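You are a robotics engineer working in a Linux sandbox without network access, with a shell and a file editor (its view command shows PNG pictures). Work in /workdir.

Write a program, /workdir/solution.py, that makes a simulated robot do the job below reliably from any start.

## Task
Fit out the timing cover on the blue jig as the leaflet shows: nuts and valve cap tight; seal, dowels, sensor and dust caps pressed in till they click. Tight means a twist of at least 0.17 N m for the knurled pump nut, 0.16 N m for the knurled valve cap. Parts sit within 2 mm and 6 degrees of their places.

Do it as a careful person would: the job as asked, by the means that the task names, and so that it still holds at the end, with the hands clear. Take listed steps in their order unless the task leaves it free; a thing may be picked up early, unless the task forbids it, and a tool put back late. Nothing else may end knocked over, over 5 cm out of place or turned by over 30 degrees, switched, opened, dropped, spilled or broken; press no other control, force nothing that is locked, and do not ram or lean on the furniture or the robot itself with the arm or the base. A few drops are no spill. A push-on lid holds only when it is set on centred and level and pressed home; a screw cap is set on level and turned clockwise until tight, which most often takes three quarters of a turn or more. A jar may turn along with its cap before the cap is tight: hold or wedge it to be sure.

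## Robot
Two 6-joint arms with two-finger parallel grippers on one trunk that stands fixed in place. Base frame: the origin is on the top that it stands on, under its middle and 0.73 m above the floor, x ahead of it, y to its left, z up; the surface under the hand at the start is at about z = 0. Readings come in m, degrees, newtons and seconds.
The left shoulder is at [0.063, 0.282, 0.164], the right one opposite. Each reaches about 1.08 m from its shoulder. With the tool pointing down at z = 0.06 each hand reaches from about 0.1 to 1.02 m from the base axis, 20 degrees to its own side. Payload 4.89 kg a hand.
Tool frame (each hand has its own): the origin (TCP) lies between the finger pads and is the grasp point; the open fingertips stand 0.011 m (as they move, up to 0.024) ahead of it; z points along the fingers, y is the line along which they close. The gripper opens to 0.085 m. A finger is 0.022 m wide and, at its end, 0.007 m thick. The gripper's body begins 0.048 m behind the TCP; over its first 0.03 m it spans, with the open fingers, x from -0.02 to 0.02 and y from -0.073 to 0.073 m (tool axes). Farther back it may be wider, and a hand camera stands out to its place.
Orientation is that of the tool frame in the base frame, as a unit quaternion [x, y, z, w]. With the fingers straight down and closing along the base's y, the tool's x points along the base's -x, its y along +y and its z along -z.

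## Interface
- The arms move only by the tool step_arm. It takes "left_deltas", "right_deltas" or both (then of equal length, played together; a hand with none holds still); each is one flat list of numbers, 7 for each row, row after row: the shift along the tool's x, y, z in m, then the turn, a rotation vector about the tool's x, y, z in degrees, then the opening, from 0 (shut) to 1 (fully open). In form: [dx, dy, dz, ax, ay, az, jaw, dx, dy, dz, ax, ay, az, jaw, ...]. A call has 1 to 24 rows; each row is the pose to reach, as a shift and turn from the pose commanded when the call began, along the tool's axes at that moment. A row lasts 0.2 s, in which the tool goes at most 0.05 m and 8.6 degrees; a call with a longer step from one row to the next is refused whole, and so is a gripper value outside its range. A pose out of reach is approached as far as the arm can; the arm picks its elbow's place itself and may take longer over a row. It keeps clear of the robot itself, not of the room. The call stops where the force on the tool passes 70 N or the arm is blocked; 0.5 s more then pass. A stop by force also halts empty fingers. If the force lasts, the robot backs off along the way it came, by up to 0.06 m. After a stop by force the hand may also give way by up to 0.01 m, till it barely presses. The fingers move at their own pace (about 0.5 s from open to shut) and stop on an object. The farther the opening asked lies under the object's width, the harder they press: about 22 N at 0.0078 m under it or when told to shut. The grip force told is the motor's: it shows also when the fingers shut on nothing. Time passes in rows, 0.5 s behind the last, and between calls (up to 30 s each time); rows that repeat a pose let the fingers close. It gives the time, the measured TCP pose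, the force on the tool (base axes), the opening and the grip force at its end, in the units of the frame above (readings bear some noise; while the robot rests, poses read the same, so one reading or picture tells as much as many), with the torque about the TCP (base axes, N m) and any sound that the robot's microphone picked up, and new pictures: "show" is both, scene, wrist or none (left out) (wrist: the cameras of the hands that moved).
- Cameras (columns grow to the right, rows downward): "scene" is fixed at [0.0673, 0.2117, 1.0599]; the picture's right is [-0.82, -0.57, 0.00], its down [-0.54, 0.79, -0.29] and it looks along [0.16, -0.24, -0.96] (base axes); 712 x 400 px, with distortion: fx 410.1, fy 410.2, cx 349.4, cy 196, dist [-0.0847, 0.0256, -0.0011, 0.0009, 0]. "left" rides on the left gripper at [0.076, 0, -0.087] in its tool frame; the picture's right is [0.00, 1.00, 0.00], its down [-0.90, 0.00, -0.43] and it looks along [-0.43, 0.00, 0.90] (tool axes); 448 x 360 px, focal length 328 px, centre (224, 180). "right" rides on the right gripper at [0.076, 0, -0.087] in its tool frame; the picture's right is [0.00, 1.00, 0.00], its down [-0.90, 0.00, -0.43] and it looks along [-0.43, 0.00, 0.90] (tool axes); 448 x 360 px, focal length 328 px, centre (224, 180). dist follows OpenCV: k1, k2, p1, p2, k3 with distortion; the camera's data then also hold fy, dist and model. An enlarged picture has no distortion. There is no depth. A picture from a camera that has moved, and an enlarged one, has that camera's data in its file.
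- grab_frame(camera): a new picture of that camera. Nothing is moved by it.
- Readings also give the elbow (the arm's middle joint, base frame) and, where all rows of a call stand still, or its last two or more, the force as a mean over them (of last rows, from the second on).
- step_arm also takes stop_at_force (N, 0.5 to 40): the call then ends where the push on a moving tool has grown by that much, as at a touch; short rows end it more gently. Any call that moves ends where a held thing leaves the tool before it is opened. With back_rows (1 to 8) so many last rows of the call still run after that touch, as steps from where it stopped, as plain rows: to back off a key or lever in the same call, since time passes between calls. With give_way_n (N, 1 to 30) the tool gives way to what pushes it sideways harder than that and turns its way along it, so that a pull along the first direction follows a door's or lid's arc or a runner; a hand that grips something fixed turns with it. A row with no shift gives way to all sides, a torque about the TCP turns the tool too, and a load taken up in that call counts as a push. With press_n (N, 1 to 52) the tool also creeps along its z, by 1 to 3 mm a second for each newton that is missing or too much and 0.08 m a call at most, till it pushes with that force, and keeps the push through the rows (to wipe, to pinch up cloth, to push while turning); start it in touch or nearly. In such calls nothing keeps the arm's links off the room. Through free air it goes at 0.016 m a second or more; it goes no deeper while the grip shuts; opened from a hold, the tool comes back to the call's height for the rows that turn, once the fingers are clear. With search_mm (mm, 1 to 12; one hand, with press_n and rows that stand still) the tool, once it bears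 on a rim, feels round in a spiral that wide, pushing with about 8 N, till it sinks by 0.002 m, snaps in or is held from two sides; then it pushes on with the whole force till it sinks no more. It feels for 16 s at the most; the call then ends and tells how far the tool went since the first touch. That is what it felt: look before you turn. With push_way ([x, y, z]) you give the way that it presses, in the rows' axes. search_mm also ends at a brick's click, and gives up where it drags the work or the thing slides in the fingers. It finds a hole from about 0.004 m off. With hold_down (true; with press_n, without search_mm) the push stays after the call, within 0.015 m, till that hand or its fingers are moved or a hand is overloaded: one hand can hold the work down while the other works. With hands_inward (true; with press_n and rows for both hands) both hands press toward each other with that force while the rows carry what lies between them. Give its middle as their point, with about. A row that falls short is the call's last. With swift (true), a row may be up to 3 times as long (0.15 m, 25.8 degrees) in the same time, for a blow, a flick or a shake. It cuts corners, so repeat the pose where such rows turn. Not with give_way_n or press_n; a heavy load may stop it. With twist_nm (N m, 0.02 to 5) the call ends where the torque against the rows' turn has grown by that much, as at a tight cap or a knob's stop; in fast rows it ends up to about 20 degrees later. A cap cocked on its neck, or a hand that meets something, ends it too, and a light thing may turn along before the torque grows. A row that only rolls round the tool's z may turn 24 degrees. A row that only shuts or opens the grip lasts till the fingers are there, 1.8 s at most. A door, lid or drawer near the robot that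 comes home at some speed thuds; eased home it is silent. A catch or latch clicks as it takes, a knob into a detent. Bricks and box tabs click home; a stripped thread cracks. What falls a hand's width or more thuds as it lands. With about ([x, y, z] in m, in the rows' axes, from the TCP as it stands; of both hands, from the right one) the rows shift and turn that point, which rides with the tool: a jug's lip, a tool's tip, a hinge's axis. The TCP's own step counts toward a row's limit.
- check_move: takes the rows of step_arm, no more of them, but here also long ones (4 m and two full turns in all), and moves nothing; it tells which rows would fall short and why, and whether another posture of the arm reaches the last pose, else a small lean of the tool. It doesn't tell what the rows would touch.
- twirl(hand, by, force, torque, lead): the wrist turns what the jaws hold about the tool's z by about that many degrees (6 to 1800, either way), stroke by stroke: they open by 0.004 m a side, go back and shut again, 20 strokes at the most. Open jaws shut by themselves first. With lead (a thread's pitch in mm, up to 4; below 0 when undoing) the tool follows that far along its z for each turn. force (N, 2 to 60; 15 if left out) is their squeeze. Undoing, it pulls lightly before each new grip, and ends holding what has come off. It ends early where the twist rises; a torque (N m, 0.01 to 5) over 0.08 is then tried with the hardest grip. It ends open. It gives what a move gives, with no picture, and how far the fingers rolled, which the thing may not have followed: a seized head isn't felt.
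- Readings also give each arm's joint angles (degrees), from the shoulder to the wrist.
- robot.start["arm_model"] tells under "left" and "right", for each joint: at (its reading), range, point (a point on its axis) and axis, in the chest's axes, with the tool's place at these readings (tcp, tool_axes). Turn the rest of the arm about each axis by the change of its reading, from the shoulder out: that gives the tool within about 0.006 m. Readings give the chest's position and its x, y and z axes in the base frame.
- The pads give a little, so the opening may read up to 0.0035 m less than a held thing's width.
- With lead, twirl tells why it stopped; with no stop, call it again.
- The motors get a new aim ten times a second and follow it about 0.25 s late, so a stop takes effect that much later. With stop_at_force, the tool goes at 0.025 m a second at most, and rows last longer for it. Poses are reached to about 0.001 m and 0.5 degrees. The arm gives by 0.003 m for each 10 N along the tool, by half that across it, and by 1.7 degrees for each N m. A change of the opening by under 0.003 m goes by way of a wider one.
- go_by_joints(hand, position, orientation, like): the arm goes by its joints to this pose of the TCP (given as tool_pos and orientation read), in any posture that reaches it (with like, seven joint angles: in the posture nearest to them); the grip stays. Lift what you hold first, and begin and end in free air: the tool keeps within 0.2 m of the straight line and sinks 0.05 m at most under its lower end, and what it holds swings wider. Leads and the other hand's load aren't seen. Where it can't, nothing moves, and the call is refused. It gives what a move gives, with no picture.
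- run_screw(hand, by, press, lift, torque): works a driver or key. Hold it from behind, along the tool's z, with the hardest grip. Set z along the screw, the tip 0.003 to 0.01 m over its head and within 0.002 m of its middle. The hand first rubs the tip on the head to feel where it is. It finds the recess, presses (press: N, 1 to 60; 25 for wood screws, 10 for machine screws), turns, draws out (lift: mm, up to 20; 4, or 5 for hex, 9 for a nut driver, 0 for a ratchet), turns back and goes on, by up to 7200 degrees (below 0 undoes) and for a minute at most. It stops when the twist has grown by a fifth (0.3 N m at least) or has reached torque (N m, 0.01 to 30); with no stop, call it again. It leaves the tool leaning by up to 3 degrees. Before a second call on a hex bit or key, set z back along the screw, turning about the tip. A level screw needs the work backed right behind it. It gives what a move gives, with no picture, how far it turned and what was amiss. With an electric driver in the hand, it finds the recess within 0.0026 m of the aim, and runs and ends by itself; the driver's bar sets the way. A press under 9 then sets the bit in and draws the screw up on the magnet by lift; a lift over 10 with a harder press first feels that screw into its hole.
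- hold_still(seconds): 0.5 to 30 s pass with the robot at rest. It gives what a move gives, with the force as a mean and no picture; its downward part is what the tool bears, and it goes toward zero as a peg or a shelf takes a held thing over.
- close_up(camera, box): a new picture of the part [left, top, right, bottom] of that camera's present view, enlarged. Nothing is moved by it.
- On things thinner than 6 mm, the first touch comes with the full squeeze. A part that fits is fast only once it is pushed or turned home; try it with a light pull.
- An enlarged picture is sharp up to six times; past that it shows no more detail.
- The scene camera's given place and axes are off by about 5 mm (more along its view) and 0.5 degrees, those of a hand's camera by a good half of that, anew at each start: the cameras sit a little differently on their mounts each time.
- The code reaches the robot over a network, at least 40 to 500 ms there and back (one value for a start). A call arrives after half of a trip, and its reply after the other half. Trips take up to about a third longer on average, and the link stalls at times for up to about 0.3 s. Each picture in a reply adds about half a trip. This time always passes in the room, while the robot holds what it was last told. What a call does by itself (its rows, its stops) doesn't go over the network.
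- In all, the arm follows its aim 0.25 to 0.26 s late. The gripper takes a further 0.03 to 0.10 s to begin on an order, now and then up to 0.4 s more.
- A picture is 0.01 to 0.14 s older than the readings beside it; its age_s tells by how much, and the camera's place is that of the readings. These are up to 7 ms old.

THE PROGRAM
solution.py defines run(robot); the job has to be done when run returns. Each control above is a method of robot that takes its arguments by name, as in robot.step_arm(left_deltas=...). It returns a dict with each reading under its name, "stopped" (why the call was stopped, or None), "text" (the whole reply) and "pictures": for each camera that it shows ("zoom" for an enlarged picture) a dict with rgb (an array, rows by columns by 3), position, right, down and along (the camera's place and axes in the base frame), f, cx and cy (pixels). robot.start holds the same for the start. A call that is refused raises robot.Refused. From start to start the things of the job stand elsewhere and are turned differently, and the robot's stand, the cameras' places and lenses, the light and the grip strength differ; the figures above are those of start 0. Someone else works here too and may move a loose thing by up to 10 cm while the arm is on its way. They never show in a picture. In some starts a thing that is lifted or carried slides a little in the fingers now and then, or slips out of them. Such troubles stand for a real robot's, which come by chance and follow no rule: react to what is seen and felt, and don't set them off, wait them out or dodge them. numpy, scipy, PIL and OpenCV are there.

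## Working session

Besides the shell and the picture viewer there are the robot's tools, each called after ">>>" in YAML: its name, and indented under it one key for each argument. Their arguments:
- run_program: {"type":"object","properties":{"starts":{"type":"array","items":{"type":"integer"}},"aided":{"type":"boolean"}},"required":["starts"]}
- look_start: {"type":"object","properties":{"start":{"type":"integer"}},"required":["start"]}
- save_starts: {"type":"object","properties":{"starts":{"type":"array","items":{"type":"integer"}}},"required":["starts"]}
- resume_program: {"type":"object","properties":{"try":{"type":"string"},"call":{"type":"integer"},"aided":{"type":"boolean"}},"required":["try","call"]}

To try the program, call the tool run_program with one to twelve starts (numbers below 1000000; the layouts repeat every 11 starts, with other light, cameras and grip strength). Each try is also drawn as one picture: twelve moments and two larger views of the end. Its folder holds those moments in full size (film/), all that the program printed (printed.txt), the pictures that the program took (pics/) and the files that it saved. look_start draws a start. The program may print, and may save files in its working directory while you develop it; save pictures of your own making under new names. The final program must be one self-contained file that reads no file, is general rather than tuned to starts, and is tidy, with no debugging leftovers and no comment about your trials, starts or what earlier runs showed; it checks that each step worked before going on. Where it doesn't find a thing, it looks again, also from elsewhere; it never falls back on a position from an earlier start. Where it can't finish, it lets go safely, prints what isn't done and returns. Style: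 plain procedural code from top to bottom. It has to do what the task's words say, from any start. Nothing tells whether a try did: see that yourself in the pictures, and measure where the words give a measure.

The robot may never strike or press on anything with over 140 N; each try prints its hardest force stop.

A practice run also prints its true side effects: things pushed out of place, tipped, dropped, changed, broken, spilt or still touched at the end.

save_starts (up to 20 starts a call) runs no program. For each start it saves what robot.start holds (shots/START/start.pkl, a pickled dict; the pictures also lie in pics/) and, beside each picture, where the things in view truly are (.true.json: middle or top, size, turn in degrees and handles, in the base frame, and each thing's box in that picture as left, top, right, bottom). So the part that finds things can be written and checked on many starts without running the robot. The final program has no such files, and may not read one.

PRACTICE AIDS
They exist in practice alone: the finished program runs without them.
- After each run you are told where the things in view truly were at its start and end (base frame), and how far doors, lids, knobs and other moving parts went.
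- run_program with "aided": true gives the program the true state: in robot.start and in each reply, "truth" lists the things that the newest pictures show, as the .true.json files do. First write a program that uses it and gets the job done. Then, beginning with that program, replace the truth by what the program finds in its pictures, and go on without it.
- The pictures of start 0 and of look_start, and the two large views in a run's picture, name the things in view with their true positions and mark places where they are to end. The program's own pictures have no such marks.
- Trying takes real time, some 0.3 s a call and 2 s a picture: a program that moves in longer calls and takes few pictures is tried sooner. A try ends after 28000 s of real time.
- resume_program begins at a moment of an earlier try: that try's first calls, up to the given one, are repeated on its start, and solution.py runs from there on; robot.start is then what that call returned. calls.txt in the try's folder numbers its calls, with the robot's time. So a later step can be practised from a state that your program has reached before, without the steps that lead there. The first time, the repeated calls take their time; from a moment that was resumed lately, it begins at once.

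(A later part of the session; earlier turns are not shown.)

```bash
cd /workdir && cat src/10_head.py
```

```text
"""Fits out the timing cover on the blue jig, in the order of its leaflet.

The hand cameras find the jig and are calibrated on the cover's own features. Each part is then found by its shape
and colour, stood upright if need be, carried to its seat, set in, pressed or screwed home, and checked.
Poses are 4 x 4 matrices in the base frame, in metres; the tables of dimensions are in millimetres.
"""
import functools
import itertools
import math
import re

import cv2
import numpy as np
from scipy import ndimage
from scipy.spatial.distance import cdist
from scipy.spatial.transform import Rotation

MM = 0.001
X, Y, Z = np.eye(3)

# The robot. The figures are those of the right arm; the left one is its mirror image.
HANDS = ("right", "left")
MIRROR = {"right": np.eye(4), "left": np.diag([1.0, -1.0, 1.0, 1.0])}
ARM_BASE = np.array([0.06, -0.42, 0])
LINKS = np.array([  # length, overhang before and beyond, radius
    (0.164, -0.02, 0, 0.066), (0.138, 0, 0.02, 0.06), (0.425, 0, 0, 0.052), (0.131, 0.01, -0.02, 0.056),
    (0.392, 0, 0, 0.04), (0.127, 0.02, 0, 0.041), (0.1, 0.02, 0, 0.041), (0.242, 0.02, -0.1, 0.041)])
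JOINT_RANGE = np.radians([(-150, 150), (-55, 100), (14, 161), (-60, 268), (25, 155), (-170, 170)])
PARKED = np.radians([-80, -15, 100, 85, 90, 0])
POST = np.array([(0, 0, 0.02, 0.055), (0, 0, 0.07, 0.05), (0, 0, 0.12, 0.05)]
                + [(-0.04 - 0.015 * k, 0, 0.12 + 0.05 * k, 0.04) for k in range(12)])
FEET = [(60, -420, 20, 76), (60, 420, 20, 76), (0, 0, 50, 50)]  # x, y, top, radius
FINGER = [(0.011, 0.007, 0, 0.006), (0.011, 0.014, 0.006, 0.038), (0.02, 0.032, 0.038, 0.058)]  # half width, thickness,
HAND_BOXES = [((-0.02, 0.02), (-0.07, 0.07), (-0.095, -0.05)), ((-0.038, 0.038), (-0.038, 0.038), (-0.1, -0.065)),
              ((0.04, 0.1), (-0.025, 0.025), (-0.125, -0.075)), ((-0.055, -0.03), (-0.025, 0.025), (-0.125, -0.085))]
FULL_WIDTH, BODY_MARGIN, MAX_ROWS = 0.085, 0.01, 24
DOWN = np.diag([-1.0, 1.0, -1.0, 1.0])
MOUNT = np.array([[0, -0.90283, -0.43, 0.0763], [1, 0, 0, 0], [0, -0.43, 0.90283, -0.0866], [0, 0, 0, 1]])
FOCAL, PICTURE = 327.7, np.array([448, 360])

# The work station, measured from the point of the bench under the cover's crank bore.
JIG = [(-162, -207), (182, -207), (182, 173), (-162, 173)]
COVER = [(170, 3), (170, -17), (129, -26), (69, -103), (58, -152), (-21, -198), (-55, -198), (-75, -168),
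         (-90, -99), (-130, -99), (-152, -55), (-152, -10), (-116, 7), (-68, 67), (-39, 117), (-36, 157)]
BOLT_BOSSES = [(158, -7), (118, -19), (88, -60), (57, -98), (-34, -185), (-61, -168), (-83, -89), (-122, -86),
               (-108, -4), (-57, 58), (-26, 139), (30, 94), (98, 45), (-98, -50)]
BOSSES = [(x, y, 40.6, 8.7, 4.05) for x, y in BOLT_BOSSES] + [  # x, y, top, outer radius, inner radius
    (0, 0, 42.2, 50, 42.5), (0, -142, 43.2, 34, 27.3), (-130, -30, 51, 12.6, 10.4), (108, 22, 51, 12.9, 8.8),
    (99, -36, 50.7, 11.1, 6.3), (2, 112, 50.7, 11.1, 6.3), (52, -76, 50.8, 12, 7.4), (-102, -82, 50.8, 12, 7.4)]
STUMPS = [(47, -145, 43, 9.5), (-30, -108, 43, 9.5), (47, -145, 63.5, 3), (-30, -108, 63.5, 3),  # x, y, top, radius
          (32, 60, 42.5, 7.5), (-32, 60, 42.5, 7.5), (32, 60, 59, 3.5), (-32, 60, 59, 3.5), (-130, -30, 41, 17),
          (-95, -12, 34, 10), (76, 88, 34, 6.5), (104, -75, 34, 6.5), (-58, 100, 34, 6.5), (-92, -142, 34, 6.5),
          (-144, -189, 14, 7), (-144, 155, 14, 7), (164, -189, 14, 7), (164, 155, 14, 7)]
HOLLOWS = [(0, 0, 31, 42), (0, 0, 12, 33), (0, -142, 25, 27), (-130, -30, 20, 10)]  # x, y, floor, radius
RIBS = [[(-43, -76), (-41, -178)], [(-61, -71), (-64, -160)], [(-71, -60), (-138, -69)], [(85, 5), (150, 3)]]
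JIG_TOP, COVER_FLOOR, COVER_TOP, RIB_TOP, DISH_RADIUS = 12, 17, 40.6, 37, 84
LEAFLET_FOOT, LEAFLET_RUN, LEAFLET_TOP, LEAFLET_SIDES, WALL = 190, 135, 270, (-235, 201), 390
BENCH_SIDES, BENCH_DEPTH = (-525, 560), (-340, 270)
BOARD, BOARD_TOP = [(-140, -80), (140, -80), (140, 80), (-140, 80)], 15
CALIBRATION_VIEWS = [(70, -20, -130, 25), (-70, -40, -50, 42), (10, -100, 20, 25), (0, 50, 70, 42),  # x, y, roll, pitch
                     (-50, -70, 140, 25)]

# Maps of the bench have rows along x and columns along y.
MAP_CORNER, MAP_SIZE = np.array([-0.3, -1.4]), np.array([1.3, 2.8])

# Colours as ranges of ln(red / green), ln(green / blue) and ln(brightness / that of the bench).
COLOURS = {
    "red": [(0.55, 9), (-0.2, 0.3), (-9, 9)],
    "brown": [(0.22, 0.9), (0.02, 0.45), (-9, 9)],
    "yellow": [(0.08, 0.55), (0.45, 9), (-9, 9)],
    "green": [(-9, -0.18), (0.12, 9), (-9, 9)],
    "blue": [(-9, -0.18), (-9, -0.36), (-9, 9)],
    "pale blue": [(-9, -0.07), (-9, -0.13), (-9, 9)],
    "black": [(-0.15, 0.15), (-0.2, 0.15), (-9, -0.4)],
    "steel": [(-0.12, 0.1), (-0.15, 0.1), (-1.1, 9)],
}
GREYS = ("black", "steel")

# How like a part a sighting must be to be worth a closer look, to be believed after one, and to leave no doubt.
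LIKELY, PROVEN, SURE = 0.5, 0.6, 0.78

# The parts, each with its foot at z = 0.
#   profile: its turned outline (radius, z), from the foot up the outside
#   band:    width, lowest and highest z of the stretch that the fingers hold
#   tips:    where the fingertips should end when they come from above
#   travel:  how far it goes in after it has met the mouth of its seat
#   drop:    how much of that it may go by itself, where the fingers cannot follow
#   fix:     how it is made fast
PARTS = {
    "crank seal": dict(
        colour="brown", band=(50, 9.5, 30), tips=11, travel=11, drop=0, fix="press",
        profile=[(22.6, 0), (40.6, 0), (41.5, 0.8), (41.5, 9), (25, 9), (25, 29.7), (22.6, 29.7), (22.6, 0)]),
    "chain guide": dict(
        colour="yellow", band=(24.7, 0, 14), tips=3, travel=16, drop=3, fix="lay",
        plate=[(-43.7, -12.4), (43.7, -12.4), (46.2, -5), (40.8, 1.9), (31.2, 7), (16.8, 11.1), (0, 12.3),
               (-16.8, 11.1), (-31.2, 7), (-40.8, 1.9), (-46.2, -5)],
        thickness=14, holes=[(32, -3.4, 4.4), (-32, -3.4, 4.4)], repeat=360, azimuths=(0, 180), reversible=True),
    "pump liner": dict(
        colour="steel", band=(53, 1, 17), tips=9.5, travel=18, drop=12, fix="lay", reversible=True,
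        profile=[(21.2, 0), (25.5, 0), (26.5, 1.4), (26.5, 16.7), (25.5, 18.1), (21.2, 18.1), (21.2, 0)]),
    "pump rotor": dict(
        colour="steel", band=(14, 18, 42), tips=24, travel=18, drop=0, fix="lay",
        plate=[((18.3 - 1.7 * math.cos(9 * a)) * math.cos(a), (18.3 - 1.7 * math.cos(9 * a)) * math.sin(a))
               for a in np.radians(np.arange(0, 360, 4))],
        thickness=17.8, repeat=40, profile=[(8, 17.8), (7, 17.8), (7, 42), (4.7, 44), (0, 44)]),
    "pump flange": dict(
        colour="steel", band=(25, 5.5, 17.5), tips=6.5, travel=26, drop=0, fix="lay",
        plate=[(55.6, -0.2), (52.3, 4.3), (19.1, 26.3), (10, 30.9), (-30, 43.1), (-35.3, 41.3), (-38.6, 36.8),
               (-38.6, 31.2), (-30.9, -10), (-26.3, -19.1), (-19.1, -26.3), (-10, -30.9), (0, -32.5), (10, -30.9),
               (19.1, -27.4), (52.3, -10.3), (55.6, -5.8)],
        thickness=5, holes=[(47, -3, 3.8), (-30, 34, 3.8)], repeat=360,
        profile=[(13.5, 5), (12.4, 5), (12.4, 17.4), (12, 18), (8.1, 18), (8.1, 0), (9, 0)]),
    "pump nut": dict(
        colour="yellow", band=(25.8, 15, 24.6), tips=12, travel=15, drop=0, fix="screw", torque=0.17,
        profile=[(3.9, 0), (6.5, 0), (7.3, 0.6), (7.3, 14), (11.8, 14), (12.9, 15.3), (12.9, 24.4), (11.9, 26.1),
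                 (3.9, 26.1), (3.9, 0)]),
    "valve piston": dict(
        colour="steel", band=(8.4, 12, 40.4), tips=30, travel=31, drop=8, fix="lay",
        profile=[(0, 0), (8.4, 0), (9.3, 1.4), (9.3, 10.2), (8.4, 11.8), (4.2, 11.8), (4.2, 40.4), (2.3, 42), (0, 42)]),
    "valve spring": dict(
        colour="green", band=(15.4, 1, 27), tips=18, travel=31, drop=14, fix="lay", reversible=True,
        profile=[(5.6, 0), (7, 0), (7.6, 0.8), (7.6, 27.2), (7, 28), (5.6, 28), (5.6, 0)]),
    "valve cap": dict(
        colour="black", band=(35.6, 1, 24), tips=8, travel=10, drop=0, fix="screw", torque=0.16,
        profile=[(0, 22), (13.4, 22), (13.4, 0), (17, 0), (17.8, 0.8), (17.8, 20.5), (17.4, 23.8), (16.4, 25),
                 (0, 25)]),
    "dowel": dict(
        colour="blue", band=(12, 1.3, 24.2), tips=12.5, travel=10, drop=0, fix="press",
        profile=[(0, 0), (4.8, 0), (6, 1.3), (6, 9.9), (5.8, 10.1), (6, 10.3), (6, 24.2), (3.9, 25.9), (0, 25.9)]),
    "crank sensor": dict(
        colour="black", band=(20, 15.2, 32.5), tips=16.5, travel=10, drop=0, fix="press",
        profile=[(0, 0), (6.7, 0), (8, 1.2), (8, 10), (11.8, 10), (12.4, 10.6), (12.4, 14.9), (10, 15), (10, 32.5),
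                 (7.6, 34.5), (6, 34.5), (6, 42.5), (5.3, 43), (0, 43)]),
    "dust cap": dict(
        colour="red", band=(21, 9.6, 21), tips=10.8, travel=9, drop=0, fix="press",
        profile=[(0, 0), (5.9, 0), (7.1, 1.3), (7.1, 9.3), (10.4, 9.4), (10.4, 21), (9.3, 22.4), (0, 22.4)]),
}

# The leaflet's steps: each part, the place of its foot on the cover, and the parts that must be in before it.
STEPS = [
    ("crank seal", (0, 0, 31), ()),
    ("chain guide", (0, 63.4, 42.5), ()),
    ("pump liner", (0, -142, 25), ()),
    ("pump rotor", (0, -142, 25), ("pump liner",)),
    ("pump flange", (0, -142, 43), ("pump rotor",)),
    ("pump nut", (47, -145, 48), ("pump flange",)),
    ("pump nut", (-30, -108, 48), ("pump flange",)),
    ("valve piston", (-130, -30, 20), ()),
    ("valve spring", (-130, -30, 31), ("valve piston",)),
    ("valve cap", (-130, -30, 41), ("valve spring",)),
    ("dowel", (99, -36, 41), ()),
    ("dowel", (2, 112, 41), ()),
    ("crank sensor", (108, 22, 41), ()),
    ("dust cap", (52, -76, 42), ()),
    ("dust cap", (-102, -82, 42), ()),
]


# ---------------------------------------------------------------------------------------------------- geometry

def unit(vectors):
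    vectors = np.asarray(vectors, float)
    return vectors / (np.linalg.norm(vectors, axis=-1, keepdims=True) + 1e-12)


def shift(offset):
    pose = np.eye(4)
    pose[:3, 3] = offset
    return pose


def spin(rotation_vector):
    pose = np.eye(4)
    pose[:3, :3] = cv2.Rodrigues(np.asarray(rotation_vector, float))[0]
    return pose


def turn(axis, degrees):
    return spin(unit(axis) * math.radians(degrees))


def inverse(pose):
    return np.linalg.inv(pose)


def moved(pose, points):
    return np.asarray(points) @ pose[:3, :3].T + pose[:3, 3]


def rotation_of(pose):
    return Rotation.from_matrix(pose[:3, :3]).as_rotvec()


def departure(pose, other):
    """How a pose differs from another: the shift and the turn, both in the base's axes."""
    return np.r_[(pose - other)[:3, 3], rotation_of(pose @ inverse(other))]


def nudged(pose, change):
    return shift(change[:3]) @ about(pose[:3, 3], spin(change[3:6])) @ pose


def about(point, motion):
    return shift(point) @ motion @ shift(-np.asarray(point))


def angle_between(a, b):
    return math.degrees(math.acos(np.clip(unit(a) @ unit(b), -1, 1)))


def swing(a, b):
    """The shortest turn that takes direction a to direction b."""
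    axis = np.cross(a, b)
    return turn(axis if np.linalg.norm(axis) > 1e-9 else Y, angle_between(a, b))


def distance(a, b):
    return float(np.linalg.norm(np.asarray(a) - b))


def level_points(outline, z):
    """Points in metres from an outline and a height in millimetres."""
    return np.column_stack([outline, np.full(len(outline), z)]) * MM


def circle(x, y, radius, count=48):
    angles = np.arange(count) * 2 * math.pi / count
    return np.column_stack([x + radius * np.cos(angles), y + radius * np.sin(angles)])


def subdivided(outline, spacing):
    corners = np.array(outline, float)
    return np.vstack([np.linspace(a, b, math.ceil(distance(a, b) / spacing), endpoint=False)
                      for a, b in zip(corners, np.roll(corners, -1, axis=0))])


# ------------------------------------------------------------------------------------------------ part shapes

def skins_of(part):
    """The part's surfaces, each a stack of closed rings of points."""
    skins = []
    if "plate" in part:
        plate, top = subdivided(part["plate"], 3), part["thickness"]
        skins.append([level_points(plate * size, z) for size, z in ((0, 0), (1, 0), (1, top), (0, top))])
        for x, y, r in part.get("holes", ()):
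            skins.append([level_points(circle(x, y, r + lip, 24), z) for lip, z in ((1, top), (0, top), (0, 0), (1, 0))])
    if "profile" in part:
        profile = part["profile"]
        profile = profile + profile[1:2] if profile[0] == profile[-1] else profile
        skins.append([level_points(circle(0, 0, r), z) for r, z in profile])
    return [np.array(skin) for skin in skins]


def edges_of(skin):
    """Short pieces of a skin's edges; each row holds the middle, the run and the normals of the two faces."""
    ahead = np.roll(skin, -1, axis=1)
    normals = unit(np.cross(ahead[:-1] - skin[1:], ahead[1:] - skin[:-1]))
    rows = [np.stack([(skin + ahead)[1:-1] / 2, (ahead - skin)[1:-1], normals[:-1], normals[1:]], 2).reshape(-1, 4, 3)]
    for low, high, normal in zip(skin, skin[1:], normals):
        count = math.ceil(abs(high[0, 2] - low[0, 2]) / (1.5 * MM))
        for k in range(count):
            run = (high - low) / count
            rows.append(np.stack([low + (k + 0.5) * run, run, normal, np.roll(normal, 1, axis=0)], 1))
    return np.vstack(rows)


@functools.cache
def shape_of(name):
    """The part's edges, its solid as voxels, and points on its surface with their normals."""
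    skins, grain = skins_of(PARTS[name]), 0.5 * MM
    corners = np.vstack([skin.reshape(-1, 3) for skin in skins])
    low, high = corners.min(0) - 3.5 * grain, corners.max(0) + 4 * grain
    solid = np.zeros(np.ceil((high - low) / grain).astype(int), bool)
    for k, skin in itertools.product(range(solid.shape[2]), skins):
        z = low[2] + k * grain
        for a, b in zip(skin, skin[1:]):
            if (a[0, 2] < z) != (b[0, 2] < z):
                ring = (a + (b - a) * (z - a[0, 2]) / (b[0, 2] - a[0, 2]) - low) / grain
                layer = np.zeros(solid.shape[:2], np.uint8)
                solid[:, :, k] ^= cv2.fillPoly(layer, [np.int32(ring[:, 1::-1] * 16)], 1, shift=4) > 0
    core = ndimage.binary_erosion(solid)
    crust = np.random.default_rng(0).permutation(np.argwhere(solid & ~core))
    slopes = np.stack(np.gradient(ndimage.gaussian_filter(solid.astype(np.float32), 1)), -1)
    edges = np.vstack([edges_of(skin) for skin in skins])
    height = corners[:, 2].max()
    return dict(edges=edges, creases=(edges[:, 2] * edges[:, 3]).sum(1) < 0.8, core=core, low=low, grain=grain,
                surface=low + crust * grain, normals=-unit(slopes[tuple(crust.T)]), height=height,
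                middle=Z * height / 2, radius=np.linalg.norm(corners - Z * height / 2, axis=1).max())


def is_inside(shape, points):
    index = np.clip(np.rint((points - shape["low"]) / shape["grain"]).astype(int), 0, np.array(shape["core"].shape) - 1)
    return shape["core"][index[..., 0], index[..., 1], index[..., 2]]


def is_exposed(shape, points, eye):
    """Which points of a part the part itself does not hide from an eye in its own frame."""
    steps = np.arange(1.0 * MM, 2 * shape["radius"], 1.2 * MM)
    return ~is_inside(shape, points[:, None] + unit(eye - points)[:, None] * steps[:, None]).any(1)


def middle_of(name, pose):
    return moved(pose, shape_of(name)["middle"])


# ------------------------------------------------------------------------------------------------- height maps

def cells_of(points, cell=MM):
    index = ((np.asarray(points)[..., :2] - MAP_CORNER) / cell + 0.5).astype(int)
    index = np.clip(index, 0, np.rint(MAP_SIZE / cell).astype(int) - 1)
    return index[..., 0], index[..., 1]


def blank_map(cell=MM):
    return np.zeros(np.rint(MAP_SIZE / cell).astype(int), np.float32)


def map_points(heights, cell):
    rows, columns = np.indices(heights.shape)
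    return np.stack([MAP_CORNER[0] + rows * cell, MAP_CORNER[1] + columns * cell, heights], -1)


def paint(heights, pose, outline, top):
    rows, columns = cells_of(moved(pose, level_points(outline, 0)))
    cv2.fillPoly(heights, [np.column_stack([columns, rows]).astype(np.int32)], top * MM)


def ground_map(cover, boards):
    """Heights of all that is not a part: boards, jig, cover, leaflet, wall and the stations to either side."""
    heights = blank_map()
    for board in boards:
        paint(heights, board, BOARD, BOARD_TOP)
    paint(heights, cover, JIG, JIG_TOP)
    paint(heights, cover, COVER, COVER_TOP)
    heights[cv2.erode(heights, np.ones((11, 11))) > COVER_FLOOR * MM] = COVER_FLOOR * MM
    for outline in RIBS + [circle(0, 0, DISH_RADIUS)]:
        paint(heights, cover, outline, RIB_TOP)
    for x, y, top, radius, *_ in sorted(BOSSES + STUMPS, key=lambda boss: boss[2]) + HOLLOWS:
        paint(heights, cover, circle(x, y, radius), top)
    for x, y, top, radius in FEET:
        paint(heights, np.eye(4), circle(x, y, radius), top)
    x, y, _ = np.moveaxis(moved(inverse(cover), map_points(heights, MM)) / MM, -1, 0)
    beyond = (y < BENCH_SIDES[0] - 20) | (y > BENCH_SIDES[1] + 100)
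    sloped = (x > LEAFLET_FOOT) & (beyond | (y > LEAFLET_SIDES[0]) & (y < LEAFLET_SIDES[1]))
    heights[sloped] = np.minimum((x[sloped] - LEAFLET_FOOT) / LEAFLET_RUN, 1) * LEAFLET_TOP * MM + 12 * MM
    heights[beyond] = np.maximum(heights[beyond], np.where(abs(y[beyond]) > 720, 0.12, 0.045))
    heights[x > WALL] = 2.0
    return heights


def with_parts(heights, parts):
    heights = heights.copy()
    for part in parts:
        points = moved(part["pose"], shape_of(part["name"])["surface"])
        np.maximum.at(heights, cells_of(points), points[:, 2].astype(np.float32))
    return heights


def gap_under(heights, points):
    return float((points[..., 2] - heights[cells_of(points)]).min())
```

```bash
cd /workdir && cat src/30_vision.py
```

```text
# ---------------------------------------------------------------------------------------------------- pictures

def project(view, points):
    """Pixel positions (x, y) of points in a view."""
    local = (points - view["camera"][:3, 3]) @ view["camera"][:3, :3]
    return local[..., :2] / np.maximum(local[..., 2:], 1e-3) * view["f"] + view["centre"] - 0.5


def sample(image, pixels):
    """The image's values at pixel positions; zero outside it."""
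    count = pixels.size // 2
    grid = np.zeros((count // 256 + 1, 256, 2), np.float32)
    grid.reshape(-1, 2)[:count] = np.clip(pixels, -9, 9999).reshape(-1, 2)
    values = cv2.remap(image, grid, None, cv2.INTER_LINEAR)
    return values.reshape(grid.size // 2, -1)[:count].reshape(pixels.shape[:-1] + image.shape[2:])


def open_mask(view, balls):
    """1 where neither the fingers nor the robot's own body fill the picture."""
    coarse = (np.stack(np.meshgrid(*[np.arange(n // 8) for n in PICTURE]), -1) + 0.5) * 8
    rays = unit(np.dstack([(coarse - view["centre"]) / view["f"], np.ones(coarse.shape[:2])]))
    centres = moved(inverse(view["camera"]), balls[:, :3])
    ahead = rays @ centres.T
    blocked = ((ahead > 0) & ((centres ** 2).sum(1) - ahead ** 2 < balls[:, 3] ** 2)).any(2)
    mask = cv2.resize(np.float32(~blocked), tuple(PICTURE.tolist()), interpolation=cv2.INTER_NEAREST)
    for box in finger_boxes(view["width"]) + finger_boxes(view["width"] - 2 * MM):
        corners = project(view, moved(view["tool"], list(itertools.product(*box))))
        cv2.fillConvexPoly(mask, cv2.convexHull(np.int32(np.clip(corners, -9999, 9999))), 0)
    return mask


def calibrated(job, view):
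    """The view with what is now known of its camera's true mounting, lens and colour cast."""
    lens, tool = job["lens"][view["hand"]], nudged(view["given tool"], np.mean(job["offsets"][view["hand"]], 0))
    return dict(view, tool=tool, camera=tool @ lens["mount"], f=view["given f"] * lens["scale"], grey=lens["grey"])


def bench_grey(views, heights):
    """The colour that the bare bench has in some views."""
    points = map_points(heights[::10, ::10], 10 * MM)
    points = points[(points[..., 2] == 0) & (points[..., 0] > 0) & (points[..., 0] < 0.6)]
    colours = np.vstack([sample(view["rgb"], project(view, points[in_sight(view, points, heights)])) for view in views])
    return np.median(colours[np.ptp(np.log(colours + 1), axis=1) < 0.35], axis=0)


def colour_match(rgb, grey, colour):
    """How well each pixel agrees with one of COLOURS, from 0 to 1."""
    logs = np.log((rgb + 3) / (grey + 3))
    features = (logs[..., 0] - logs[..., 1], logs[..., 1] - logs[..., 2], logs.max(-1))
    margin = np.min([np.minimum(value - low, high - value) for value, (low, high) in zip(features, COLOURS[colour])], 0)
    return np.clip(0.5 + margin / 0.12, 0, 1).astype(np.float32)


def contrast(image):
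    """Each pixel's squared contrast: as a vector at twice the angle of its edge, and as a plain number."""
    image = cv2.GaussianBlur(np.float32(image), (0, 0), 0.6)
    dx, dy = (cv2.Scharr(image, -1, *order, scale=1 / 32) for order in ((1, 0), (0, 1)))
    return np.dstack([(dx * dx - dy * dy).sum(2), 2 * (dx * dy).sum(2)]), (dx * dx + dy * dy).sum(2, keepdims=True)


def patch_of(view, point, radius, grain):
    """The piece of a view around a point, with pixels no finer than grain; None if it is not in view.

    "edges" is the contrast of the light itself, which blur does not displace. In "marks" any clear edge counts about 1.
    """
    depth = (point - view["camera"][:3, 3]) @ view["camera"][:3, 2]
    if depth < 0.03:
        return None
    middle, half = project(view, point), radius / depth * view["f"] + 4
    low, high = np.clip([middle - half, middle + half], 0, PICTURE).astype(int)
    scale = min(depth / view["f"] / grain, 1.0)
    if (high - low).min() * scale < 12:
        return None
    rgb, mask = (cv2.resize(view[key][low[1]:high[1], low[0]:high[0]], None, fx=scale, fy=scale,
                            interpolation=cv2.INTER_AREA) for key in ("rgb", "open"))
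    if rgb.shape[:2] == (high[1] - low[1], high[0] - low[0]):
        scale = 1.0
    tones = rgb / view["grey"] + 0.05
    marks, energy = contrast(np.sqrt(tones))
    marks /= energy + np.clip(20 * np.percentile(energy, 25), 0.014 ** 2, 0.035 ** 2)
    return dict(view, rgb=rgb, open=mask, f=view["f"] * scale, centre=(view["centre"] - low) * scale,
                edges=contrast(tones ** 2)[0], marks=marks, grain=depth / view["f"] / scale)


def patches_of(views, point, radius, grain):
    return [patch for patch in (patch_of(view, point, radius, grain) for view in views) if patch]


def in_sight(view, points, heights):
    """Which points show in a view: inside the picture and hidden neither by the robot nor by the height map."""
    steps = np.array([4, 8, 12, 17, 23, 30, 40, 55, 80, 120, 170, 230]) * MM
    path = points[:, None] + unit(view["camera"][:3, 3] - points)[:, None] * steps[:, None]
    hidden = (path[..., 2] + 2 * MM < heights[cells_of(path)]).any(1)
    _, aside, ahead = ((points - view["tool"][:3, 3]) @ view["tool"][:3, :3]).T
    in_hand = (abs(aside) < view["width"] / 2 - 0.4 * MM) & (ahead < 0.04)
    return ~hidden & (in_hand | (sample(view["open"], project(view, points)) > 0.99))


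# ------------------------------------------------------------------------------------------------ fitting edges

@functools.cache
def aspect_of(name, bearing, slant, away):
    """What a part turns to an eye in its own frame: edge pieces (middles, runs, which are outline) and face points."""
    shape = shape_of(name)
    eye = shape["middle"] + moved(turn(Z, bearing) @ turn(Y, slant), away * Z)
    edges, faces = shape["edges"], shape["surface"][:300]
    facing = np.einsum("nkc,nc->nk", edges[:, 2:], eye - edges[:, 0]) > 0
    outline = facing[:, 0] != facing[:, 1]
    chosen = np.flatnonzero(outline | shape["creases"] & facing[:, 0])
    chosen = chosen[is_exposed(shape, edges[chosen, 0], eye)]
    faces = faces[(shape["normals"][:300] * unit(eye - faces)).sum(1) > 0.35]
    return edges[chosen, 0], edges[chosen, 1], outline[chosen], faces[is_exposed(shape, faces, eye)]


def aspect_in(view, name, pose):
    """The aspect that a part at a pose turns to a camera, in the base frame."""
    eye = moved(inverse(pose), view["camera"][:3, 3]) - shape_of(name)["middle"]
    bearing = math.degrees(math.atan2(eye[1], eye[0]))
    own = bearing % PARTS[name]["repeat"] if "repeat" in PARTS[name] else 0
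    pose = pose @ turn(Z, bearing - own)
    points, runs, outline, faces = aspect_of(name, 10 * round(own / 10), 3 * round(angle_between(eye, Z) / 3),
                                             1.5 ** round(math.log(np.linalg.norm(eye), 1.5)))
    return moved(pose, points), runs @ pose[:3, :3].T, outline, moved(pose, faces)


def drawn(view, points, runs):
    """Pixel position, unit normal and length of each edge piece."""
    pixels = project(view, points)
    along = project(view, points + runs) - pixels
    return pixels, unit(along[:, ::-1] * (1, -1)), np.linalg.norm(along, axis=1)


def doubled(normals):
    return np.column_stack([normals[:, 0] ** 2 - normals[:, 1] ** 2, 2 * normals[:, 0] * normals[:, 1]])


def nearest_edges(patch, pixels, normals, reach):
    """For each drawn piece, how far along its normal the likeliest edge in the picture lies, and how clear it is."""
    offsets = np.arange(-math.ceil(2 * reach) - 1, math.ceil(2 * reach) + 2) / 2
    line = pixels[:, None] + offsets[:, None] * normals[:, None]
    strength, marks = (np.maximum(np.einsum("nkc,nc->nk", sample(patch[key], line), doubled(normals)), 0)
                       for key in ("edges", "marks"))
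    strength = ndimage.gaussian_filter1d(np.sqrt(strength), 0.8, axis=1, mode="nearest")
    before, here, after = strength[:, :-2], strength[:, 1:-1], strength[:, 2:]
    marks = marks[:, 1:-1] * ((here > before) & (here >= after))
    best = np.arange(len(pixels)), (marks * here ** 0.3 * np.exp(-(offsets[1:-1] / reach) ** 2)).argmax(1)
    between = 0.25 * (after - before)[best] / np.maximum((2 * here - before - after)[best], 1e-12)
    return offsets[1:-1][best[1]] + np.clip(between, -0.25, 0.25), marks[best]


def match_edges(patch, points, runs, worth, reach, slide):
    """Matches edge pieces, each of some worth, to a picture, after sliding them together to where they fit best.

    Gives for each piece its miss in pixels, that miss's weight, the pixels gained for each metre that the piece moves,
    its length, and how well an edge bears it out once the slide is allowed for.
    """
    pixels, normals, lengths = drawn(patch, points, runs)
    offsets = np.array(list(itertools.product(range(-slide, slide + 1), repeat=2)))
    marks = np.einsum("snc,nc->sn", sample(patch["marks"], pixels + offsets[:, None]), doubled(normals))
    offset = offsets[(np.maximum(marks, 0) ** 2 @ (lengths * worth) * (1 - 0.005 * abs(offsets).sum(1))).argmax()]
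    misses, clarity = nearest_edges(patch, pixels + offset, normals, reach)
    weights = worth * clarity ** 2 * np.minimum(lengths, 4) / 4
    rest = misses
    for _ in range(3):
        pull = normals.T * weights / (1 + (2 * rest / reach) ** 2)
        rest = misses - normals @ np.linalg.solve(pull @ normals + np.eye(2), pull @ misses)
    local = moved(inverse(patch["camera"]), points)
    slopes = np.column_stack([normals, -(normals * local[:, :2]).sum(1) / local[:, 2]]) * patch["f"] / local[:, 2:]
    return (misses + normals @ offset, weights / (1 + (2 * rest / reach) ** 2), slopes @ patch["camera"][:3, :3].T,
            lengths, clarity * np.exp(-(rest / 1.3) ** 2))


def fit_pose(name, pose, patches, heights, reaches, prior=None):
    """Moves a pose till the part's edges lie on those in the pictures.

    The prior is a pose and a matrix that turns the departure from it (shift, turn) into standard deviations.
    Each picture may be off sideways by a little on its own.
    """
    size = 6 + 3 * len(patches)
    for reach in reaches:
        middle = middle_of(name, pose)
        normal = np.diag([(8 * MM) ** -2] * 3 + [0.25 ** -2] * 3 + [(0.3 * MM) ** -2] * (size - 6))
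        right = np.zeros(size)
        for k, patch in enumerate(patches):
            points, runs, outline, _ = aspect_in(patch, name, pose)
            worth = in_sight(patch, points, heights) * np.where(outline, 1, 0.4)
            misses, weights, slopes, *_ = match_edges(patch, points, runs, worth, reach, 3)
            rows = np.zeros((len(points), size))
            rows[:, :6] = np.hstack([slopes, np.cross(points - middle, slopes)])
            rows[:, 6 + 3 * k:9 + 3 * k] = slopes
            normal += (rows.T * weights) @ rows
            right += (rows.T * weights) @ misses
        if prior:
            strayed = np.r_[middle - middle_of(name, prior[0]), rotation_of(pose @ inverse(prior[0]))]
            normal[:6, :6] += prior[1].T @ prior[1]
            right[:6] -= prior[1].T @ prior[1] @ strayed
        step = np.linalg.solve(normal, right)
        pose = shift(step[:3]) @ about(middle, spin(step[3:6])) @ pose
    return pose


def likeness(name, pose, patches, heights):
    """How well the pictures bear out a part at a pose: about 1 for the part itself, under 0.5 for chance."""
    sums = np.zeros(6)
    for patch in patches:
        points, runs, outline, faces = aspect_in(patch, name, pose)
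        shown = in_sight(patch, points, heights)
        *_, lengths, hits = match_edges(patch, points, runs, shown * np.where(outline, 1, 0.4), 2,
                                        min(round(0.8 * MM / patch["grain"]), 3))
        shown = shown * lengths
        faces = faces[in_sight(patch, faces, heights)]
        tint = colour_match(sample(patch["rgb"], project(patch, faces)), patch["grey"], PARTS[name]["colour"])
        sums += [shown @ (hits * outline), shown @ ((hits - 0.3) * ~outline), shown @ outline, lengths @ outline,
                 tint.sum(), len(tint)]
    found, detail, shown, whole, tinted, faces = sums
    shown = max(shown, 0.3 * whole, 1)
    return (found + 0.2 * detail) / shown * min(0.4 + tinted / max(faces, 1), 1)


@functools.cache
def attitudes(name, upright):
    """The ways in which a part may stand, or also lie, as turns about its middle."""
    part = PARTS[name]
    yaws = range(0, part["repeat"], 10) if "repeat" in part else [0]
    tilts = [(0, 1), (17, 6), (33, 10), (52, 14), (70, 18), (90, 20), (110, 18), (150, 10), (165, 6), (180, 1)]
    tilts = tilts[:1 if upright else 2 if part.get("repeat") == 360 else 6 if part.get("reversible") else None]
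    return [turn(np.r_[axis, 0], tilt) @ turn(Z, yaw) @ shift(-shape_of(name)["middle"])
            for tilt, count in tilts for axis in circle(0, 0, 1, count) for yaw in yaws]


def rough_poses(name, view, spot, spread, upright, count):
    """The best few poses of a part near a spot, from sliding its drawings over one picture."""
    shape = shape_of(name)
    patch = patch_of(view, spot, spread + 1.2 * shape["radius"], shape["radius"] / 18)
    if patch is None:
        return []
    slide = int(spread / patch["grain"]) + 1
    bins = np.float32(doubled(circle(0, 0, 1, 16)[:8]))
    layers = cv2.GaussianBlur(cv2.dilate(np.maximum(patch["marks"] @ bins.T, 0) ** 2, np.ones((3, 3))), (0, 0), 0.8)
    tint = colour_match(patch["rgb"], patch["grey"], PARTS[name]["colour"])
    layers = np.moveaxis(np.dstack([layers - 0.5 * layers.mean(2, keepdims=True), tint]), 2, 0)
    layers = np.pad(layers * patch["open"], [(0, 0)] + [(2 * slide + 1,) * 2] * 2)
    windows = np.lib.stride_tricks.sliding_window_view(layers, (2 * slide + 1,) * 2, axis=(1, 2))
    limit, found = np.array(windows.shape[2:0:-1]) - 1, []
    for attitude in attitudes(name, upright):
        pose = shift(spot) @ attitude
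        points, runs, outline, faces = aspect_in(patch, name, pose)
        pixels, normals, lengths = drawn(patch, points, runs)
        share = np.cumsum(lengths * np.where(outline, 1, 0.2))
        chosen = np.searchsorted(share, (np.arange(64) + 0.5) / 64 * share[-1])
        x, y = np.clip(np.rint(pixels[chosen]).astype(int) + slide + 1, 0, limit).T
        scores = windows[(doubled(normals[chosen]) @ bins.T).argmax(1), y, x].mean(0)
        x, y = np.clip(np.rint(project(patch, faces[:24])).astype(int) + slide + 1, 0, limit).T
        scores = scores * np.minimum(0.3 + windows[8, y, x].sum(0) / max(len(x), 1), 1)
        row, column = np.unravel_index(scores.argmax(), scores.shape)
        aside = patch["camera"][:3, :2] @ (column - slide, row - slide) * patch["grain"]
        found.append((scores.max() + 0.04 * (abs(attitude[2, 2]) > 0.999), shift(aside) @ pose))
    poses = []
    for score, pose in sorted(found, key=lambda entry: -entry[0]):
        if score > 0.25 and len(poses) < count and not any(is_alike(name, pose, other, 5 * MM, 35) for other in poses):
            poses.append(pose)
    return poses


def is_alike(name, a, b, apart, degrees):
    axes = (0, 2) if PARTS[name].get("repeat") == 360 else (2,)
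    return (distance(middle_of(name, a), middle_of(name, b)) < apart
            and all(angle_between(a[:3, k], b[:3, k]) < degrees for k in axes))


def hover_of(name, pose, heights):
    """How far a part floats over the height map (below zero: sinks into it), forgiving a little at steps."""
    points = moved(pose, shape_of(name)["surface"][:600])
    gaps = [gap_under(heights, points + offset) for offset in level_points(circle(0, 0, 3, 6), 0)]
    return float(np.clip(0, min(gaps), max(gaps)))


def levelled(name, pose, heights):
    """The pose made exactly level if it nearly is, or has to be because the ground under it is flat; else None."""
    up = Z if pose[2, 2] > 0 else -Z
    flat = np.ptp(heights[cells_of(moved(pose, shape_of(name)["surface"][:600] * (1.1, 1.1, 1)))]) < MM
    if angle_between(pose[:3, 2], up) < (20 if flat else 2.5):
        return about(middle_of(name, pose), swing(pose[:3, 2], up)) @ pose
    return None


def locate(name, views, heights, spot, spread, fine=False, upright=False):
    """The likeliest sighting of a part that rests near a spot."""
    shape = shape_of(name)
    around = spot + level_points(circle(0, 0, (shape["radius"] + spread / 2) / MM, 8), 10)
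    shown = [in_sight(view, around, heights).mean() for view in views]
    order = np.argsort([distance(view["camera"][:3, 3], spot) - share for view, share in zip(views, shown)])
    views = [views[k] for k in order if shown[k] > 0.2][:3]
    extent = spread + shape["radius"] + 10 * MM
    guesses = [(view, pose) for view in views[:2]
               for pose in rough_poses(name, view, spot, spread, upright, 1 if upright else 4 if fine else 2)]
    coarse = patches_of(views, spot, extent, shape["radius"] / 25) if guesses else []
    sharp = patches_of(views, spot, extent, shape["radius"] / 60) if fine else coarse
    best, tried = dict(name=name, pose=shift(spot), score=0.0), []
    for view, pose in guesses:
        ray = unit(middle_of(name, pose) - view["camera"][:3, 3])
        slides = np.arange(-45, 46, 2)[:, None] * MM * ray
        points = moved(pose, shape["surface"][:200]) + slides[:, None]
        pose = shift(slides[((points[..., 2] < heights[cells_of(points)]).mean(1) > 0.02).argmax()]) @ pose
        pose = fit_pose(name, pose, coarse, heights, (5, 3, 2) if upright else (5, 4, 3, 2, 2))
        if any(is_alike(name, pose, other, MM, 4) for other in tried):
            continue
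        tried.append(pose)
        pose = fit_pose(name, pose, sharp, heights, (4, 3, 2, 2) if fine else ())
        level = levelled(name, pose, heights)
        if level is not None:
            pose = fit_pose(name, level, sharp, heights, (2, 1.5), (level, np.diag([0, 0, 0, 1e4, 1e4, 0])))
        unrest = max(abs(hover_of(name, pose, heights)) - 3 * MM, 0)
        score = likeness(name, pose, coarse, heights)
        if fine:
            score += 0.3 * (likeness(name, pose, sharp, heights) - score)
        score -= unrest / (50 * MM) + 0.04 * (level is None or pose[2, 2] < 0)
        if score > best["score"]:
            best = dict(name=name, pose=pose, score=score)
    return best


# ------------------------------------------------------------------------------------------ the jig and the boards

def mosaic(views, images, z, cell):
    """What the images show on the level z, as a map; NaN where no view reaches."""
    points = map_points(blank_map(cell) + z, cell)
    total, count = blank_map(cell), blank_map(cell)
    for view, image in zip(views, images):
        pixels = project(view, points)
        total += sample(image * view["open"], pixels)
        count += sample(view["open"], pixels)
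    return np.where(count > 0.5, total / np.maximum(count, 0.5), np.nan).astype(np.float32)


def best_placement(evidence, cell, figures, yaws):
    """The pose at which some weighted outlines gather the most evidence, and the share of the most possible."""
    half = int(max(np.linalg.norm(outline, axis=1).max() for outline, _ in figures) * MM / cell) + 1
    best = (-np.inf, None)
    for yaw in yaws:
        kernel = np.zeros((2 * half + 1,) * 2, np.float32)
        for outline, weight in figures:
            corners = moved(turn(Z, yaw), level_points(outline, 0))[:, 1::-1] / cell + half
            cv2.fillPoly(kernel, [np.int32(corners * 16)], weight, shift=4)
        scores = cv2.filter2D(np.nan_to_num(evidence), -1, kernel / abs(kernel).sum(), borderType=cv2.BORDER_CONSTANT)
        if scores.max() > best[0]:
            place = MAP_CORNER + np.array(np.unravel_index(scores.argmax(), scores.shape)) * cell
            best = (scores.max(), shift(np.r_[place, 0]) @ turn(Z, yaw))
    return best


def pieces_of(rings):
    """Middles and runs of the pieces of some closed rings."""
    starts, ends = np.vstack(rings), np.vstack([np.roll(ring, -1, axis=0) for ring in rings])
    return (starts + ends) / 2, ends - starts


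def fit_flat(pose, rings, views, reaches):
    """Slides and turns level outlines on the bench till they lie on the edges in the pictures."""
    points, runs = pieces_of(rings)
    patches = patches_of(views, pose[:3, 3], 0.3, 1.3 * MM)
    for reach in reaches:
        normal, right = np.diag([0.02 ** -2, 0.02 ** -2, 0.1 ** -2]), np.zeros(3)
        for patch in patches:
            placed = moved(pose, points)
            shown = sample(patch["open"], project(patch, placed))
            misses, weights, slopes, *_ = match_edges(patch, placed, runs @ pose[:3, :3].T, shown, reach, 0)
            rows = np.column_stack([slopes[:, :2], np.cross(placed - pose[:3, 3], slopes)[:, 2]])
            normal += (rows.T * weights) @ rows
            right += (rows.T * weights) @ misses
        step = np.linalg.solve(normal, right)
        pose = shift(np.r_[step[:2], 0]) @ pose @ spin(Z * step[2])
    return pose


def boss_rings():
    return [level_points(circle(x, y, radius, 20 + 2 * int(radius)), top)
            for x, y, top, *radii in BOSSES for radius in radii]


def find_cover(views):
    """The cover's pose from the blue that the jig shows around it, or None."""
    blue = mosaic(views, [colour_match(view["rgb"], view["grey"], "pale blue") for view in views], 20 * MM, 5 * MM)
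    frame = np.array(JIG) + 25 * np.sign(JIG)
    share, pose = best_placement(2 * blue - 1, 5 * MM, [(frame, -0.5), (JIG, 1), (COVER, -0.5)], range(0, 360, 3))
    if share < 0.5:
        return None
    pose = fit_flat(pose, [level_points(subdivided(JIG, 5), JIG_TOP), level_points(subdivided(COVER, 5), COVER_TOP)],
                    views, (8, 6, 4))
    return fit_flat(pose, boss_rings(), views, (4, 3, 3, 2))


def find_boards(views, cover):
    """The poses of the pale boards beside the jig."""
    pale = [np.clip(np.log((view["rgb"] / view["grey"]).min(2) + 0.01) / 0.15 - 1.6, -1, 1) for view in views]
    evidence = mosaic(views, pale, BOARD_TOP * MM, 5 * MM)
    points = map_points(blank_map(5 * MM), 5 * MM)
    boards = []
    while len(boards) < 3:
        evidence[ground_map(cover, boards)[cells_of(points)] > 0] = -1
        frame = np.array(BOARD) + 20 * np.sign(BOARD)
        share, pose = best_placement(evidence, 5 * MM, [(frame, -2), (BOARD, 1)], range(0, 180, 3))
        if share < 0.5:
            break
        boards.append(fit_flat(pose, [level_points(subdivided(BOARD, 5), BOARD_TOP)], views, (6, 4, 3, 2, 2)))
    return boards


def fit_lens(lens, cover, views):
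    """Adjusts a camera's mounting and the cover's pose together; also gives the share of the cover's edges met."""
    points, runs = pieces_of(boss_rings())
    mount, scale, share = lens["mount"], lens["scale"], 0.0
    firmness = np.array([1, 1, 1e-6, 1e-6, 1e-6, 1] + [5 * MM] * 3 + [0.01] * 3 + [0.003]) ** -2.0
    for grain, reach, slide in [(1.2, 3, 10)] * 3 + [(1.2, 2, 2)] * 2 + [(0.6, 3, 0), (0.6, 2, 0)] + [(0.3, 1.5, 0)] * 3:
        error = inverse(MOUNT) @ mount
        strayed = np.r_[0, 0, cover[2, 3], np.cross(Z, cover[:3, 2]), error[:3, 3], rotation_of(error), scale - 1]
        normal, right, met = np.diag(firmness), -firmness * strayed, []
        placed = moved(cover, points)
        posed = [dict(view, camera=view["tool"] @ mount, f=view["given f"] * scale) for view in views]
        for patch in patches_of(posed, moved(cover, Z * COVER_TOP * MM), 0.4, grain * MM):
            shown = sample(patch["open"], project(patch, placed)) > 0.99
            misses, weights, slopes, _, hits = match_edges(patch, placed, runs @ cover[:3, :3].T, shown, reach, slide)
            local, local_slopes = moved(inverse(patch["camera"]), placed), slopes @ patch["camera"][:3, :3]
            rows = np.column_stack([slopes, np.cross(placed - cover[:3, 3], slopes), -local_slopes,
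                                    -np.cross(local, local_slopes), (local_slopes * local)[:, :2].sum(1)])
            normal += (rows.T * weights) @ rows
            right += (rows.T * weights) @ misses
            met.extend((hits * (abs(misses) < 2))[shown])
        step = np.linalg.solve(normal, right)
        cover = nudged(cover, step)
        mount, scale, share = mount @ shift(step[6:9]) @ spin(step[9:12]), scale + step[12], sum(met) / max(len(met), 1)
    return dict(lens, mount=mount, scale=scale), cover, share


# ------------------------------------------------------------------------------------------------ spotting parts

def likely_spots(views, heights, wanted):
    """For each colour, the places near the wanted points where a part of it may lie, the most striking first.

    Coloured parts show by their colour; black and steel ones by edges that the height map does not explain.
    """
    cell = 2 * MM
    region = blank_map(cell)
    region[cells_of(wanted, cell)] = 1
    region = cv2.dilate(region, np.ones((21, 21))) > 0
    points = map_points(heights[::2, ::2], cell)
    padded = cv2.dilate(heights, np.ones((11, 11)))
    smooth = (padded == cv2.erode(heights, np.ones((11, 11))))[::2, ::2]
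    sums = {colour: np.zeros((2,) + region.shape, np.float32) for colour in {part["colour"] for part in PARTS.values()}}
    for view in views:
        framed = region & (sample(view["open"], project(view, points)) > 0)
        busy = (patch_of(view, moved(view["camera"], 0.4 * Z), 1.0, 0.1 * MM)["marks"] ** 2).sum(2) ** 2
        busy = sample(busy, project(view, points[framed]))
        bare = smooth[framed] & in_sight(view, points[framed], padded)
        raised = points[framed] + 12 * MM * Z
        rgb, shown = sample(view["rgb"], project(view, raised)), in_sight(view, raised, heights)
        for colour, total in sums.items():
            evidence = (busy, bare) if colour in GREYS else (colour_match(rgb, view["grey"], colour), shown)
            total[:, framed] += evidence[0] * evidence[1], evidence[1]
    spots = {}
    for colour, (total, count) in sums.items():
        heat = cv2.GaussianBlur(total / np.maximum(count, 1), (0, 0), 4)
        peaks = (heat == cv2.dilate(heat, np.ones((15, 15)))) & (heat > 0.05)
        spots[colour] = (points + 12 * MM * Z)[peaks][np.argsort(-heat[peaks])[:50]]
    return spots


def nooks(heights, wanted):
    """The wanted points that lie too close to a step for a grey part there to stand out."""
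    steps = cv2.dilate(heights, np.ones((31, 31))) - heights
    return wanted[steps[cells_of(wanted)] > 5 * MM] + 12 * MM * Z


def spot_parts(names, views, heights, wanted, known, mistaken):
    """Likely sightings of the named parts near the wanted points, other than the known parts and past mistakes.

    Parts that stand upright in the open are sought first, and the rest only while some are missing.
    """
    spots, found = likely_spots(views, heights, wanted), []
    for (upright, hidden), name in itertools.product([(True, False), (False, False), (True, True), (False, True)],
                                                     sorted(set(names), key=search_order)):
        colour = PARTS[name]["colour"]
        if sum(part["name"] == name and part["score"] > PROVEN for part in found) >= names.count(name):
            continue
        for spot in nooks(heights, wanted) if hidden else spots[colour]:
            taken = known + [part for part in found if part["score"] > SURE]
            if any(covers(part, spot, 8 * MM) for part in taken) or not shows_colour(views, heights, spot, colour):
                continue
            part = locate(name, views, heights, spot, 8 * MM + 0.8 * shape_of(name)["radius"], upright=upright)
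            twins = [other for other in found if other["name"] == name and overlap(part, other)]
            if (part["score"] > max([LIKELY] + [other["score"] for other in twins])
                    and not any(overlap(part, other) for other in taken)
                    and not any(other["name"] == name and overlap(part, other) for other in mistaken)):
                found = without(found, twins) + [part]
    return found


def shows_colour(views, heights, spot, colour):
    around = spot + np.vstack([level_points(circle(0, 0, radius, 12), 0) for radius in (3, 8, 14)])
    return any(colour_match(sample(view["rgb"], project(view, around[in_sight(view, around + 15 * MM * Z, heights)])),
                            view["grey"], colour).sum() > 2 for view in views)


def without(parts, unwanted):
    return [part for part in parts if not any(part is other for other in unwanted)]


def search_order(name):
    """Coloured parts come before grey ones and large before small, as a piece of one may look like another."""
    return PARTS[name]["colour"] in GREYS, -shape_of(name)["radius"]


def covers(part, point, margin):
    """Whether a part lies within a margin of a point, seen from above."""
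    points = moved(part["pose"], shape_of(part["name"])["surface"][:500])
    return np.linalg.norm((points - point)[:, :2], axis=1).min() < margin


def overlap(a, b):
    """Whether two sightings claim much the same piece of the bench."""
    hulls = [cv2.convexHull(np.float32(moved(part["pose"], shape_of(part["name"])["surface"][:500])[:, :2] / MM))
             for part in (a, b)]
    return cv2.intersectConvexConvex(*hulls)[0] > 0.3 * min(cv2.contourArea(hull) for hull in hulls)
```

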